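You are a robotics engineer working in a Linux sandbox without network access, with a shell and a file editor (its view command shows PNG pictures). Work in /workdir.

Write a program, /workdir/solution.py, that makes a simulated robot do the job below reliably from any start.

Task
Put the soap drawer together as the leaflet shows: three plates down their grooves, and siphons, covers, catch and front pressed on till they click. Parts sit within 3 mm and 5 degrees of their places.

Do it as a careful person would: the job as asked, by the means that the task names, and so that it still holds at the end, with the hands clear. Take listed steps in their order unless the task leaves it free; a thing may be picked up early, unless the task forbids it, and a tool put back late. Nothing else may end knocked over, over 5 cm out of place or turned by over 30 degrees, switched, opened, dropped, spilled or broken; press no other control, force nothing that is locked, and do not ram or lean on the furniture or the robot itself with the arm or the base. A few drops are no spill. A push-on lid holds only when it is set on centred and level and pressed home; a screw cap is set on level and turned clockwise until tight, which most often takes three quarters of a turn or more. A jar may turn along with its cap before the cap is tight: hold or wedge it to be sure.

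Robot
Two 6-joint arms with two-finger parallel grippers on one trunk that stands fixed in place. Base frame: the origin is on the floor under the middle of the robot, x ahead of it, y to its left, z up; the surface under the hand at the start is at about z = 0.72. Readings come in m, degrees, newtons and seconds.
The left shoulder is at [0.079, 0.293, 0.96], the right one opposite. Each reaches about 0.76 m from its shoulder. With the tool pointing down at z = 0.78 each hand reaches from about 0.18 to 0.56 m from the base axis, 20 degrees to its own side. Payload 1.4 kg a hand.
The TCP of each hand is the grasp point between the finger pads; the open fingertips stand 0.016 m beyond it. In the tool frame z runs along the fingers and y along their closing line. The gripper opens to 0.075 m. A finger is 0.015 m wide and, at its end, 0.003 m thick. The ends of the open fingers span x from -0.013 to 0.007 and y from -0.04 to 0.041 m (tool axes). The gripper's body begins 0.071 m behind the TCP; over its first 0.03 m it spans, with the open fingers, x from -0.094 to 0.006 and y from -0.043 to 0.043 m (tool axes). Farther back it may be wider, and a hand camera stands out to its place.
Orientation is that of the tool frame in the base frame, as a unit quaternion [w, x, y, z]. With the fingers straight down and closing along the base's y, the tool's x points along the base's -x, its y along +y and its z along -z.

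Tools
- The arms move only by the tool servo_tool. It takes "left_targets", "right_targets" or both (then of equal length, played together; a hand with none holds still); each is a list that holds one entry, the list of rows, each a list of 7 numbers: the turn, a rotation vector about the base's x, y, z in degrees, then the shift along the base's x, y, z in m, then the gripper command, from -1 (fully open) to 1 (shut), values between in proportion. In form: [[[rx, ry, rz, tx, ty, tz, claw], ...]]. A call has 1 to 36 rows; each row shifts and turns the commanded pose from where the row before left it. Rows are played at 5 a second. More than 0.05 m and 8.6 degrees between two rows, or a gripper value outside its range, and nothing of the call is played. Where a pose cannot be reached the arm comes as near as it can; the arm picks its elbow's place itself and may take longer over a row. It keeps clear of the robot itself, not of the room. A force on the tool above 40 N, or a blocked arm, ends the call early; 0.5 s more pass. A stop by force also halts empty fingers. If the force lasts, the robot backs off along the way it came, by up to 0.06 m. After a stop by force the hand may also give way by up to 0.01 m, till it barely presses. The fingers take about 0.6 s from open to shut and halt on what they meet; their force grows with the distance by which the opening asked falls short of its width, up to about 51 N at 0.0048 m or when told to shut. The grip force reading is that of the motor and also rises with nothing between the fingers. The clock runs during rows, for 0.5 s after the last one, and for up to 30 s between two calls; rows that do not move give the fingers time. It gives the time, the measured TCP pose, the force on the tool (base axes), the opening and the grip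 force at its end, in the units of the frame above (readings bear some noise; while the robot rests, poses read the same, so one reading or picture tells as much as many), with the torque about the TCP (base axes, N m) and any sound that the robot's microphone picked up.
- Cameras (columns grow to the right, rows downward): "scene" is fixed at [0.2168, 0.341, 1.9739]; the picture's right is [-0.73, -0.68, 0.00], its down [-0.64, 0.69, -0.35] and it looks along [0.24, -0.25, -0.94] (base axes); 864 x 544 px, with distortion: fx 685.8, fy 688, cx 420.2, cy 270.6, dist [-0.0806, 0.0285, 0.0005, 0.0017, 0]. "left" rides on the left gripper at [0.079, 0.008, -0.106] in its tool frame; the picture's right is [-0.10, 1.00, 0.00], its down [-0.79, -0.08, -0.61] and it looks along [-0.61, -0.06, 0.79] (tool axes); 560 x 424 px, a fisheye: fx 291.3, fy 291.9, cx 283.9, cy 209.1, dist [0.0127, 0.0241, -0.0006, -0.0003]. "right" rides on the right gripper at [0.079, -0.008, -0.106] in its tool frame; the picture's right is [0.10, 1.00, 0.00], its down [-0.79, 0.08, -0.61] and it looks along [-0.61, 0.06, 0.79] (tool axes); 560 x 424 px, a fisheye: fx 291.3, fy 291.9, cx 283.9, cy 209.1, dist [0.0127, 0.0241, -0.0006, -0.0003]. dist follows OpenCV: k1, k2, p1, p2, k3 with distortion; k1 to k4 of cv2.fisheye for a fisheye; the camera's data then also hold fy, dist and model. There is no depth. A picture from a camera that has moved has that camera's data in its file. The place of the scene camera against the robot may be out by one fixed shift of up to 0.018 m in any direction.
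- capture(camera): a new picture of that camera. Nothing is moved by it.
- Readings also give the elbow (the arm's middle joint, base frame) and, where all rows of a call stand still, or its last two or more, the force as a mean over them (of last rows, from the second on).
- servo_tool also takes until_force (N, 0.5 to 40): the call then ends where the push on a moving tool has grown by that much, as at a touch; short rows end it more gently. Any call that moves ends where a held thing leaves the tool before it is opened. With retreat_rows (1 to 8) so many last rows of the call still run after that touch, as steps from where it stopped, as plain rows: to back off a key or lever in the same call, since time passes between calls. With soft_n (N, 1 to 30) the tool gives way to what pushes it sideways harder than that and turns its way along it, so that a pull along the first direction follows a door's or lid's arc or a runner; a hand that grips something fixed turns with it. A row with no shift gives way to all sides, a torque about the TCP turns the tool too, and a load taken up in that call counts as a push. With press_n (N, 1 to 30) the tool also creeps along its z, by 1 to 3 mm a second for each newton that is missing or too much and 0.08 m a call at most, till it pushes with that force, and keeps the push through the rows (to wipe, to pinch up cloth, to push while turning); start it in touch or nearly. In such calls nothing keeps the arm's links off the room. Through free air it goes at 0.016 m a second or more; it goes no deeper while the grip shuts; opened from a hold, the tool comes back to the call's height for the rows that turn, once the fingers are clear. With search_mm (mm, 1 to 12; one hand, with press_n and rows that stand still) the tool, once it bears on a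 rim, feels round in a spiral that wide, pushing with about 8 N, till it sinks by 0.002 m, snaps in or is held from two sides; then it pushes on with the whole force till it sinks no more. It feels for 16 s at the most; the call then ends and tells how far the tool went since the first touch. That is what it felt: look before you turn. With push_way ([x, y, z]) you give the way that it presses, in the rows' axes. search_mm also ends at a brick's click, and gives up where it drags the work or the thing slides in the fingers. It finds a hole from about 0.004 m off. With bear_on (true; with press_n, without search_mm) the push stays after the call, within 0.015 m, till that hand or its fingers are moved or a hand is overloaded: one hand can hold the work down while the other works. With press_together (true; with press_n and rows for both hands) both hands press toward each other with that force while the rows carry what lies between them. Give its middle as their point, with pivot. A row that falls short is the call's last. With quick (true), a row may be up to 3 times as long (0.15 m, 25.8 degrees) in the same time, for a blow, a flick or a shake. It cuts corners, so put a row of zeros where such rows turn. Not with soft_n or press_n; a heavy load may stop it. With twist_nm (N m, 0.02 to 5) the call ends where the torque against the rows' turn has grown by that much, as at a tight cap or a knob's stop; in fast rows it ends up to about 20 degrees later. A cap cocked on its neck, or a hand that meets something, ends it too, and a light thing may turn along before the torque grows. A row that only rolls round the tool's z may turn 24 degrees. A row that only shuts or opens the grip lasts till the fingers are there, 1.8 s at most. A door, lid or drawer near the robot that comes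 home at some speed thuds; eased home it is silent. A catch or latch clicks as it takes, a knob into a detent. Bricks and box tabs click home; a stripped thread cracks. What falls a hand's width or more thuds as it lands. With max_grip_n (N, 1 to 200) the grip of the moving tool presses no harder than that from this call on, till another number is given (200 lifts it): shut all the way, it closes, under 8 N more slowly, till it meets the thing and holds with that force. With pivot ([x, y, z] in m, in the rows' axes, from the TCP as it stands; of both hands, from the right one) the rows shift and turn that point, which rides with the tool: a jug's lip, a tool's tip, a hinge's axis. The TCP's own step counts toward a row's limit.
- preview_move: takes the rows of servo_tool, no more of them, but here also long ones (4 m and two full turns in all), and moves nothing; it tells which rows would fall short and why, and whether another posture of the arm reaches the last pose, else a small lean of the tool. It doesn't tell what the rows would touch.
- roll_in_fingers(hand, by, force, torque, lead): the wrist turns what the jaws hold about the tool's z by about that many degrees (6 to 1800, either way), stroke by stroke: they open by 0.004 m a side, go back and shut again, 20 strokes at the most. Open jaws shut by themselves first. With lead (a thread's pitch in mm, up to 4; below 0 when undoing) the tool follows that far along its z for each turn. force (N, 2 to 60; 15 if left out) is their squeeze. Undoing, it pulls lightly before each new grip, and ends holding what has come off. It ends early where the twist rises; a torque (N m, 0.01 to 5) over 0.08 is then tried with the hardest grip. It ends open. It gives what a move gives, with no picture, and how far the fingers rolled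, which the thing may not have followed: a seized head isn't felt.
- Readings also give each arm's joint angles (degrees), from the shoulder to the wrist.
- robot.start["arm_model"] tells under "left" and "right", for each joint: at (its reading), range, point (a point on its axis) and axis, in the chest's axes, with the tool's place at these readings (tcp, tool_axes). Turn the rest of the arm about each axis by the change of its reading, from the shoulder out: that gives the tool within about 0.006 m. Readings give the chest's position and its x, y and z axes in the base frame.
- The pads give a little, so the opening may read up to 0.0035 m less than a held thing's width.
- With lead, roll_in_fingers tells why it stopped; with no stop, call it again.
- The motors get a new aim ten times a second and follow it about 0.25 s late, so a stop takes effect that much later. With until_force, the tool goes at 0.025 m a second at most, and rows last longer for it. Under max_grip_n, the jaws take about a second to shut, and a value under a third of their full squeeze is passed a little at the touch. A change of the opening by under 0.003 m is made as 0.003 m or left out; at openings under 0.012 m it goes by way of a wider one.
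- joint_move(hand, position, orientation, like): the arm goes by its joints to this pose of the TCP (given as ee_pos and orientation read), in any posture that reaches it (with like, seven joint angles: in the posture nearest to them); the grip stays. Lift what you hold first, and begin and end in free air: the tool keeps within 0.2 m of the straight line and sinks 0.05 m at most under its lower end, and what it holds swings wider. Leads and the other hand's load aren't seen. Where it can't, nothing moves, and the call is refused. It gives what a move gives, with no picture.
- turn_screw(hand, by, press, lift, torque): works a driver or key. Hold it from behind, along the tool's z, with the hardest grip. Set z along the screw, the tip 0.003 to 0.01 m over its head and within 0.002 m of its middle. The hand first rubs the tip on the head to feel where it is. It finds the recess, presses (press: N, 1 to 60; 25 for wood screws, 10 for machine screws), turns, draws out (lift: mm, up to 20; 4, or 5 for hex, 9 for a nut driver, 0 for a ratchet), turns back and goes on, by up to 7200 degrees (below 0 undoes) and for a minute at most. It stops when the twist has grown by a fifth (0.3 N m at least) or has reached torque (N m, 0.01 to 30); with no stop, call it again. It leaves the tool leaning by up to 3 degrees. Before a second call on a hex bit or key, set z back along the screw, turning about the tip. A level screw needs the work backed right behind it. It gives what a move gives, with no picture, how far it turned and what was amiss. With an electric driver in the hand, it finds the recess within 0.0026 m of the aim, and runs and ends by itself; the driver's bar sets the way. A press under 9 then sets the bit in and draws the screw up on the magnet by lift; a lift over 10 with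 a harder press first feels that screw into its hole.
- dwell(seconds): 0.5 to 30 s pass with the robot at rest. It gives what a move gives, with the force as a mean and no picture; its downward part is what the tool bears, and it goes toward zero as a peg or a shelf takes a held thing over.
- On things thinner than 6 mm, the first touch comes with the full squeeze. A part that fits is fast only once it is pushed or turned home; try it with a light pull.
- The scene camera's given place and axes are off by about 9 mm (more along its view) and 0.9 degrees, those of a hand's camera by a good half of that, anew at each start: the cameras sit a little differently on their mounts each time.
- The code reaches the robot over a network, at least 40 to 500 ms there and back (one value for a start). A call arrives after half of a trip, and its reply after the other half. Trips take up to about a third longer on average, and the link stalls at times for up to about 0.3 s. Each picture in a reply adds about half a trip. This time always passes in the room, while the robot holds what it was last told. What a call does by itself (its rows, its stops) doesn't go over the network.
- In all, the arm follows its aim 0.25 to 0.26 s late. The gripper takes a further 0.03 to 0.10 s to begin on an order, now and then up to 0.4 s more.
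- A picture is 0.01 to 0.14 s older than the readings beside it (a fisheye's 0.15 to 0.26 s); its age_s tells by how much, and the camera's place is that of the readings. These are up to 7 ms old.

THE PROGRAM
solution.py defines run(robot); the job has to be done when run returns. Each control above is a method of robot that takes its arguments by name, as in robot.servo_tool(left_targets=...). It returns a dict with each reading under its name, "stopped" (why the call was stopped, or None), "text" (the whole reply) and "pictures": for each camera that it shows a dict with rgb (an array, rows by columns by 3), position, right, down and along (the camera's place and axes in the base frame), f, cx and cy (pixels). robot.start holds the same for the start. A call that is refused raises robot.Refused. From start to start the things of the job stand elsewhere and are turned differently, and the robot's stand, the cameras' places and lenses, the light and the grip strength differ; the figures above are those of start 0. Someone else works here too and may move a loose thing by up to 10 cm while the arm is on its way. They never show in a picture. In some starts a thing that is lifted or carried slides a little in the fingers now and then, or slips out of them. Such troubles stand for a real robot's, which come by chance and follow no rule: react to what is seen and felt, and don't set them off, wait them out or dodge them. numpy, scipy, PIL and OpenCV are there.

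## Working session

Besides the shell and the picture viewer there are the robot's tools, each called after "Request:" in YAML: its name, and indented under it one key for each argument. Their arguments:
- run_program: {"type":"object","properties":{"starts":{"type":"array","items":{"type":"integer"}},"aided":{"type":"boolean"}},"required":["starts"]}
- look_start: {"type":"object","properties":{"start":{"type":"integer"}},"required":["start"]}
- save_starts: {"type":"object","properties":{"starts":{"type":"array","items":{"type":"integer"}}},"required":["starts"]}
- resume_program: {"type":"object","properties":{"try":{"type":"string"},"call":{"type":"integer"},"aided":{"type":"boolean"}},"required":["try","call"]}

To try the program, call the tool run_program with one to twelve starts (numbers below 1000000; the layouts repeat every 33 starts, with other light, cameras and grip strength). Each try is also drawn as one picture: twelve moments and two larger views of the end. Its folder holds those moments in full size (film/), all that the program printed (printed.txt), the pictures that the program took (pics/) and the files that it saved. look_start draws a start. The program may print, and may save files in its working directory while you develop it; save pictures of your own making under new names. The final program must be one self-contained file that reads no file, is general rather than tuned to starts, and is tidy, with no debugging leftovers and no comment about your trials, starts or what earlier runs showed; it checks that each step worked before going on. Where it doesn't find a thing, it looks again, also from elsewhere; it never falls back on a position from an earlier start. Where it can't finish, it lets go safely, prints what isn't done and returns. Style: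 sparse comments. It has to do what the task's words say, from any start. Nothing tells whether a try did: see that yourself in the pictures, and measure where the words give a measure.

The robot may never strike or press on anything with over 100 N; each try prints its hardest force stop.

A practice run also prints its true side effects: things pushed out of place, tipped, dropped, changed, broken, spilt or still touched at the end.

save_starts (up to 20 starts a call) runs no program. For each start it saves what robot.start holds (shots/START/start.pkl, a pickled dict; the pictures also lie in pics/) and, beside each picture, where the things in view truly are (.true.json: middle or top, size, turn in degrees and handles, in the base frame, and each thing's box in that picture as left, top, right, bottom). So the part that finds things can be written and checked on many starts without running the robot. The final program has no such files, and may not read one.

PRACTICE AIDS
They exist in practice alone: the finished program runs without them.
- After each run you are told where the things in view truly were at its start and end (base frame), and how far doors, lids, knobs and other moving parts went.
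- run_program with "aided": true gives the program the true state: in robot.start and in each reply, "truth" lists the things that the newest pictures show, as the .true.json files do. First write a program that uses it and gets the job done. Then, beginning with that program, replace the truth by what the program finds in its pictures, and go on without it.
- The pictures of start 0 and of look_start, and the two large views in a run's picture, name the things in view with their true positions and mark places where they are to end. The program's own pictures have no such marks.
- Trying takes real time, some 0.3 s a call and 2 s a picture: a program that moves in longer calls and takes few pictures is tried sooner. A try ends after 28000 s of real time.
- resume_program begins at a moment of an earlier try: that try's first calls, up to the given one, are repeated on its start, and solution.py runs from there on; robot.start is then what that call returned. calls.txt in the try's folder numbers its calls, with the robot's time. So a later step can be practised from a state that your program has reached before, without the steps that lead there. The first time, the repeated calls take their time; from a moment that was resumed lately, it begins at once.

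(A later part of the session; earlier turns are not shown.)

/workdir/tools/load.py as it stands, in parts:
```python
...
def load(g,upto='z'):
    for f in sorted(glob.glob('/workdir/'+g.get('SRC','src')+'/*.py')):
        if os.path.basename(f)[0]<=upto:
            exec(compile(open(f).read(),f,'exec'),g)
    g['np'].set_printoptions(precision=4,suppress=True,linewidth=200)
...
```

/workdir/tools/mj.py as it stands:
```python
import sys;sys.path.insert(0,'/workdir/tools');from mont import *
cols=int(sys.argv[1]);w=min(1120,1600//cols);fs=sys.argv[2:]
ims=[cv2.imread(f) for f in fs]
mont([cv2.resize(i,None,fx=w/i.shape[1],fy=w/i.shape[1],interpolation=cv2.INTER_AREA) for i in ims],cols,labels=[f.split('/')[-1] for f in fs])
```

```bash
cd /workdir; cmp solution.py runs/036_start432/solution.py && cmp solution.py runs/033_start400/solution.py && echo same; grep -nE "open\(|import os|pickle|truth|#" solution.py
python3 - <<'E'
import numpy as np
# gate, divider, comb, back siphon, pink, front siphon, yellow, catch, front (mm, from the true end states)
E={423:[(501,77),(553,77),(605,77),(602,13),(489,12),(509,12),(582,13),(641,77),(425,49)],
424:[(500,127),(553,126),(605,127),(601,62),(488,62),(508,62),(581,62),(641,126),(425,99)],
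425:[(501,127),(553,128),(605,128),(601,63),(488,62),(508,62),(581,63),(640,128),(425,99)],
426:[(500,76),(552,76),(605,76),(601,11),(488,11),(508,11),(581,11),(641,75),(425,48)],
427:[(500,-25),(552,-25),(604,-25),(601,-89),(488,-89),(508,-89),(581,-89),(640,-25),(424,-52)],
428:[(500,129),(551,129),(603,129),(600,64),(487,63),(507,64),(580,64),(639,129),(424,100)],
429:[(501,75),(553,75),(605,75),(601,10),(488,11),(508,11),(581,10),(641,74),(425,48)],
430:[(502,-24),(554,-24),(605,-24),(602,-89),(489,-88),(509,-88),(582,-88),(641,-25),(425,-51)],
431:[(501,79),(553,79),(605,78),(601,14),(488,15),(508,15),(581,14),(641,78),(424,52)],
432:[(500,75),(552,74),(604,74),(600,10),(487,10),(507,10),(580,10),(640,74),(424,47)]}
S=np.array([(-34,27.5),(18,27.5),(70,27.5),(66.5,-37),(-46.5,-37),(-26.5,-37),(46.5,-37),(106,27),(-110.8,0)])@[1,1j]
for k,v in E.items():
    p=np.array(v)@[1,1j];a,b=S-S.mean(),p-p.mean();r=np.exp(1j*np.angle((b*a.conj()).sum()))
    print(k,'worst mm %.1f'%np.abs(b-r*a).max(),'drawer turn %.1f'%np.angle(r,deg=True))
E
cat > tools/highs.py <<'E'
"""highs.py runglob: lists the pictures taken from the high overlook poses after the first survey (each is a new search)."""
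import sys,glob,json,os
for d in sorted(glob.glob('/workdir/runs/'+sys.argv[1])):
    names=[os.path.basename(f)[:-5] for f in sorted(glob.glob(d+'/pics/*.json')) if 'true' not in f and 'scene' not in f]
    hi=[k for k,n in enumerate(names) if int(n.split('_')[0])>40 and json.load(open(f'{d}/pics/{n}.json'))['position'][2]>1.07]
    print(os.path.basename(d),[names[k-3:k+2] for k in hi if k-1 not in hi])
E
python3 tools/highs.py '03[456]_*'
```

```text
same
286:# Millimetres. Every part's axes are those of the drawer once it is home: x to the back, y to the left, z up.
362:# Hue, its half range, lowest and highest saturation, lowest and highest brightness.
374:        # The divider is bluish where it is bright, and the table is not.
441:        # White shows against a pale table by its bright top faces, any other colour by its outline.
581:    # Joint offsets (degrees), the twist of the base, sag of the three hinges (degrees a metre), a passing twist of the tool.
1517:        # Failing all that, the part is only picked up, so that it can be put down somewhere better.
423 worst mm 0.5 drawer turn 0.3
424 worst mm 1.1 drawer turn -0.0
425 worst mm 1.1 drawer turn 0.4
426 worst mm 1.2 drawer turn 0.0
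427 worst mm 0.6 drawer turn 0.1
428 worst mm 1.3 drawer turn 0.4
429 worst mm 0.9 drawer turn -0.3
430 worst mm 0.7 drawer turn -0.2
431 worst mm 0.5 drawer turn -0.4
432 worst mm 1.0 drawer turn -0.2
034_start410 []
034_start411 [['139_left', '143_right', '144_left', '150_left', '151_right'], ['667_left', '675_right', '676_left', '681_left', '682_right']]
034_start412 []
034_start413 []
034_start414 []
034_start415 [['083_right', '087_right', '095_right', '101_left', '102_right'], ['152_left', '157_right', '158_left', '164_left', '165_right'], ['387_right', '395_left', '396_right', '402_left', '403_right'], ['581_right', '586_left', '589_left', '594_left', '595_right']]
034_start416 []
034_start417 []
034_start418 []
034_start419 [['065_right', '068_right', '073_right', '082_left', '083_right']]
035_start420 [['026_left', '032_right', '035_right', '041_left', '042_right']]
035_start421 [['510_right', '516_left', '517_right', '522_left', '523_right']]
035_start422 []
035_start423 []
035_start424 []
035_start425 []
035_start426 [['075_right', '078_right', '083_right', '092_left', '093_right'], ['459_left', '467_right', '468_left', '473_left', '474_right']]
036_start427 []
036_start428 []
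036_start429 []
036_start430 []
036_start431 [['683_right', '686_right', '690_right', '698_left', '699_right']]
036_start432 []
```

View /workdir/runs/036_start432/film.png

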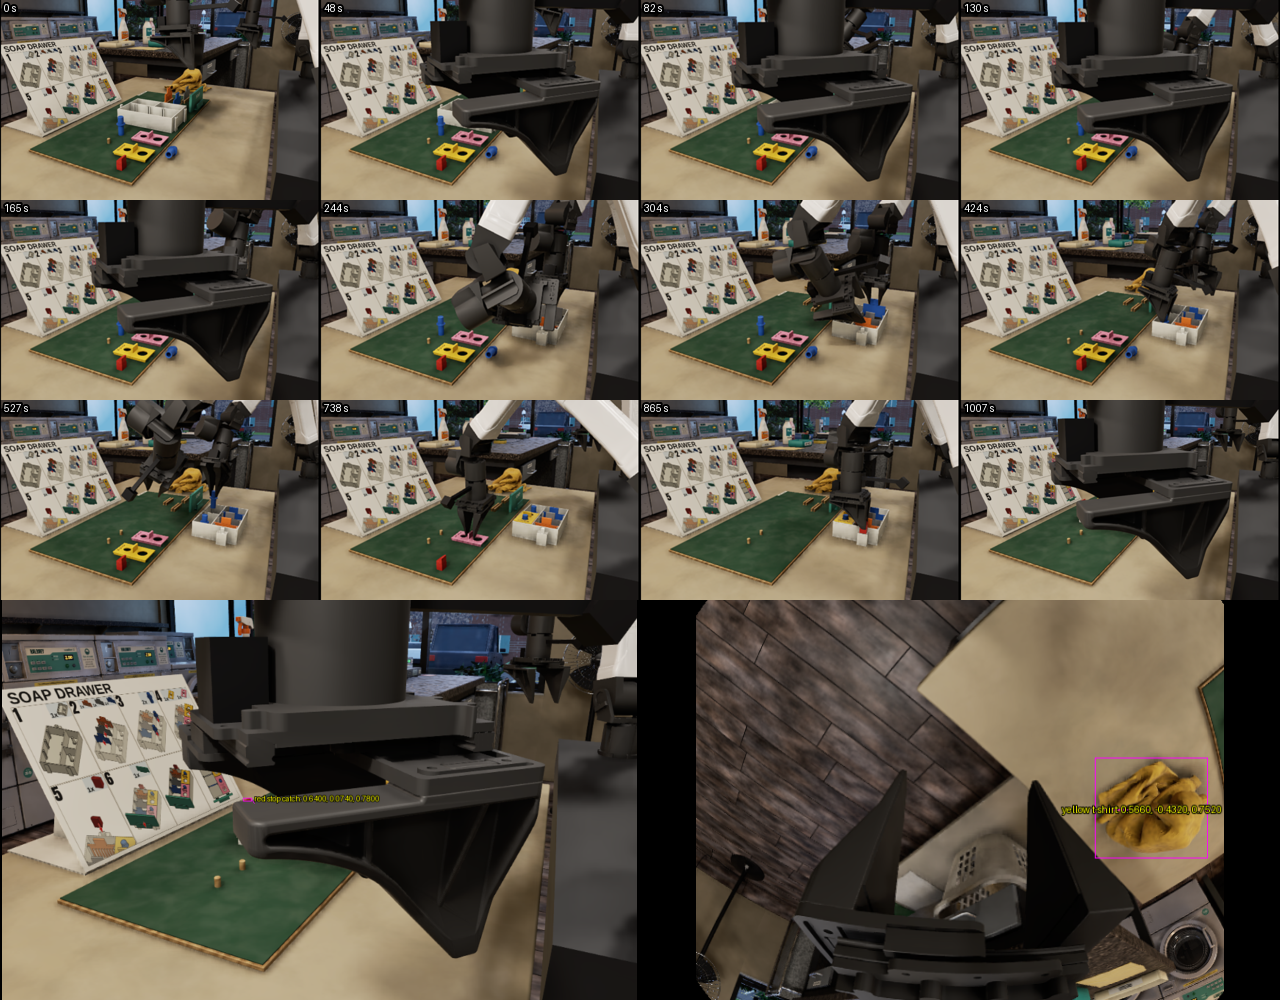

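```bash
cd /workdir/runs; python3 /workdir/tools/mj.py 4 034_start419/pics/{073_right,083_right}.png 035_start426/pics/{083_right,093_right}.png 036_start431/pics/{690_right,699_right}.png 034_start415/pics/{589_left,594_left}.png 034_start415/pics/{095_right,102_right,157_right,165_right,395_left,402_left}.png 034_start411/pics/{143_right,151_right,675_right,682_right}.png 035_start421/pics/{516_left,522_left}.png 035_start426/pics/{468_left,473_left}.png  034_start415/pics/586_left.png 035_start420/pics/042_right.png
```

```text
(no output)
```

View /workdir/tmp/a.png

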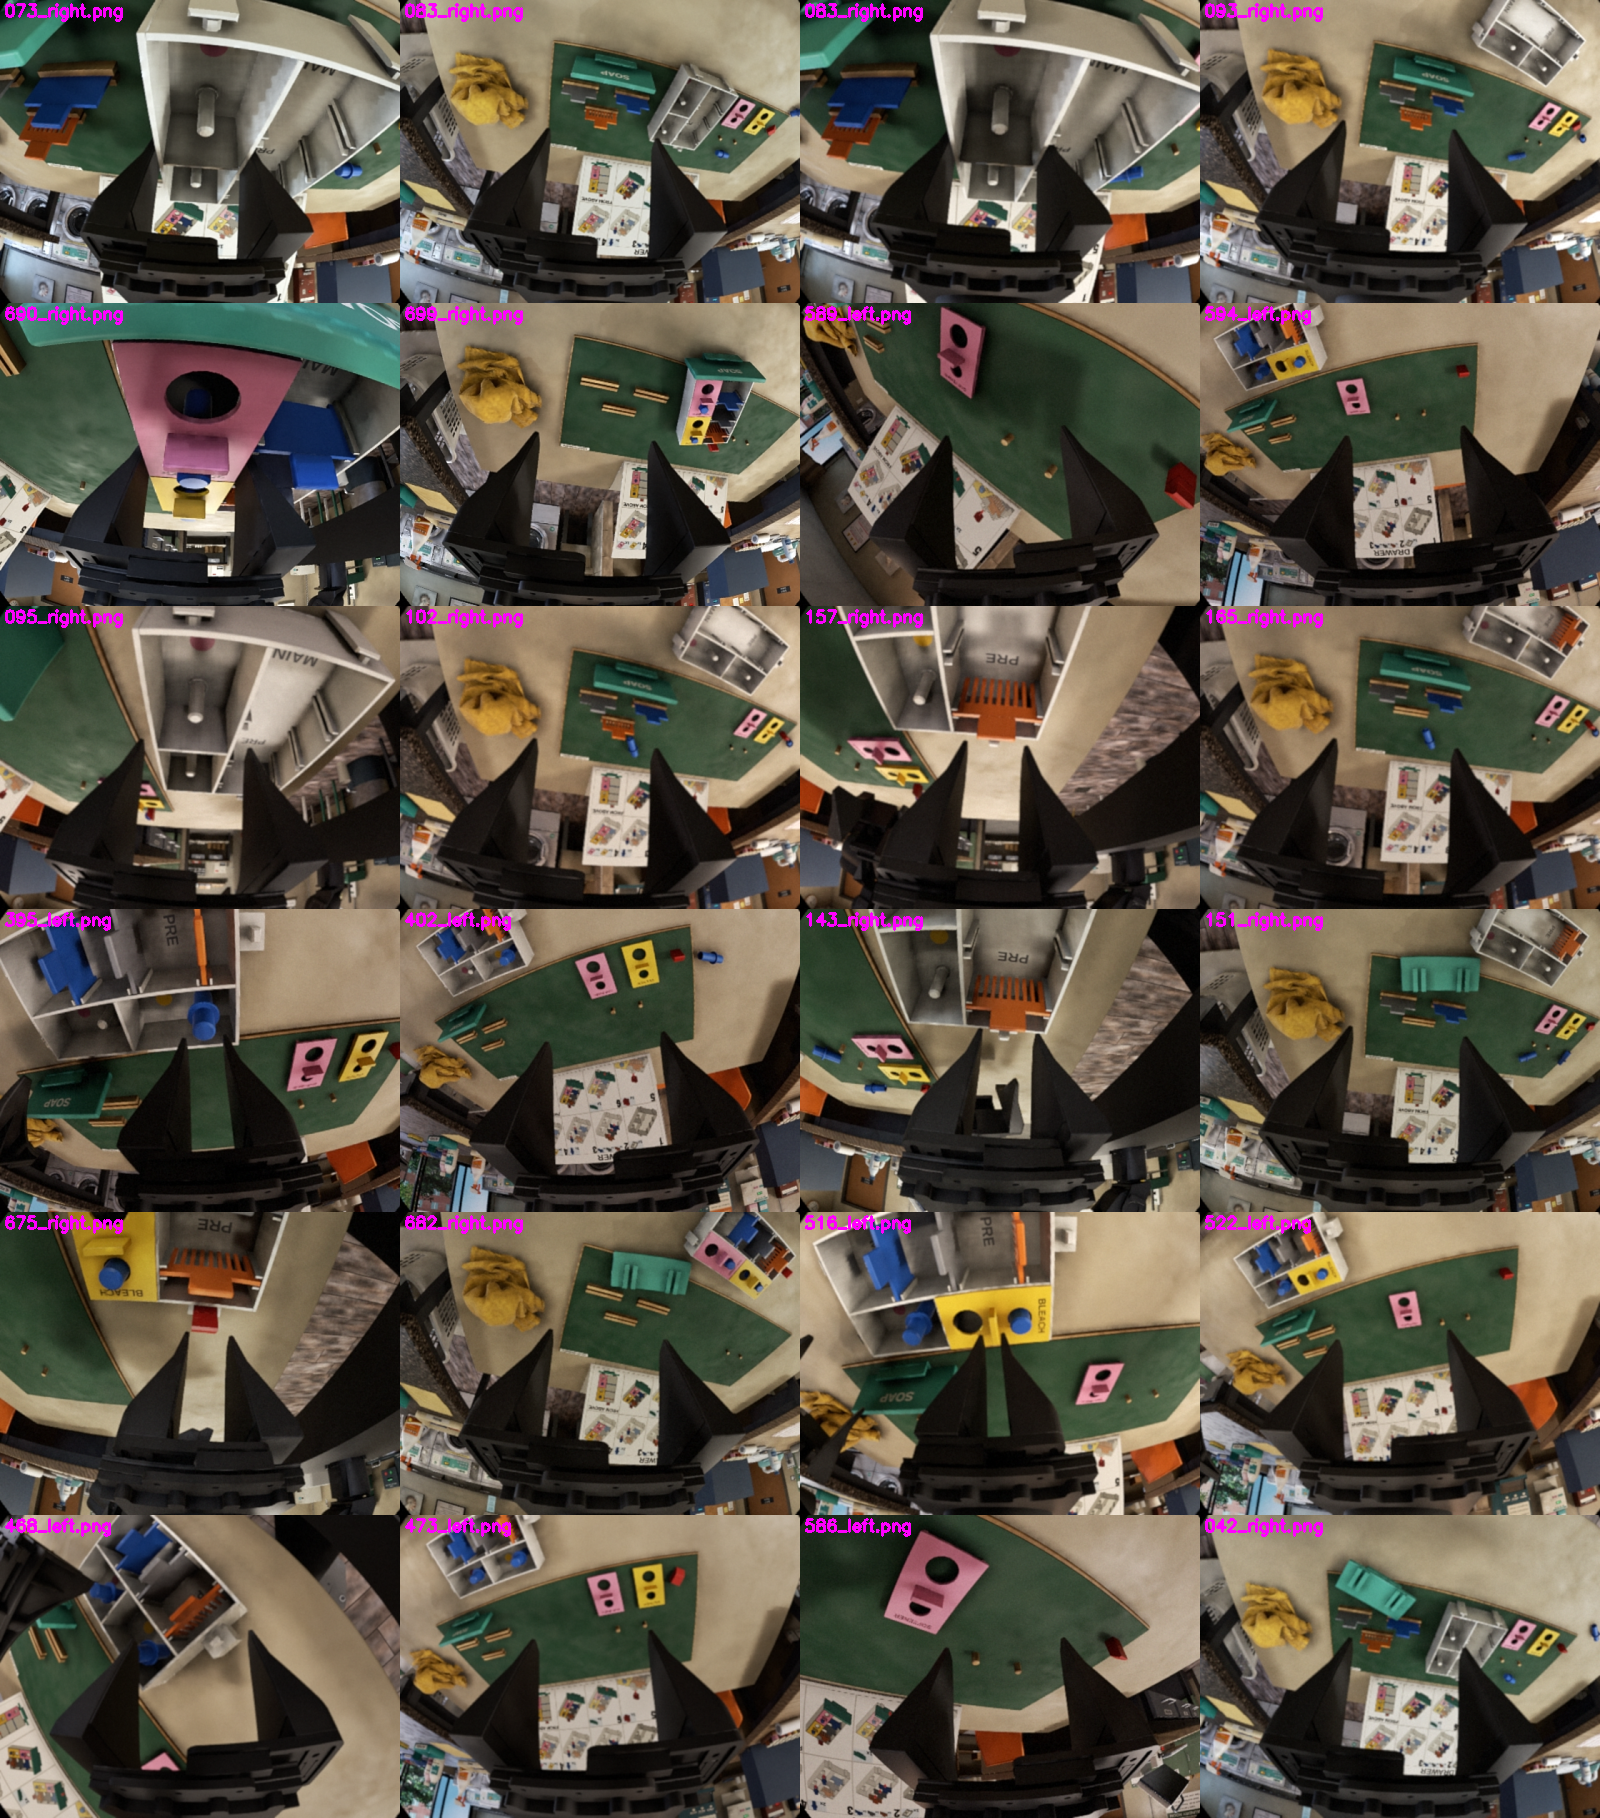

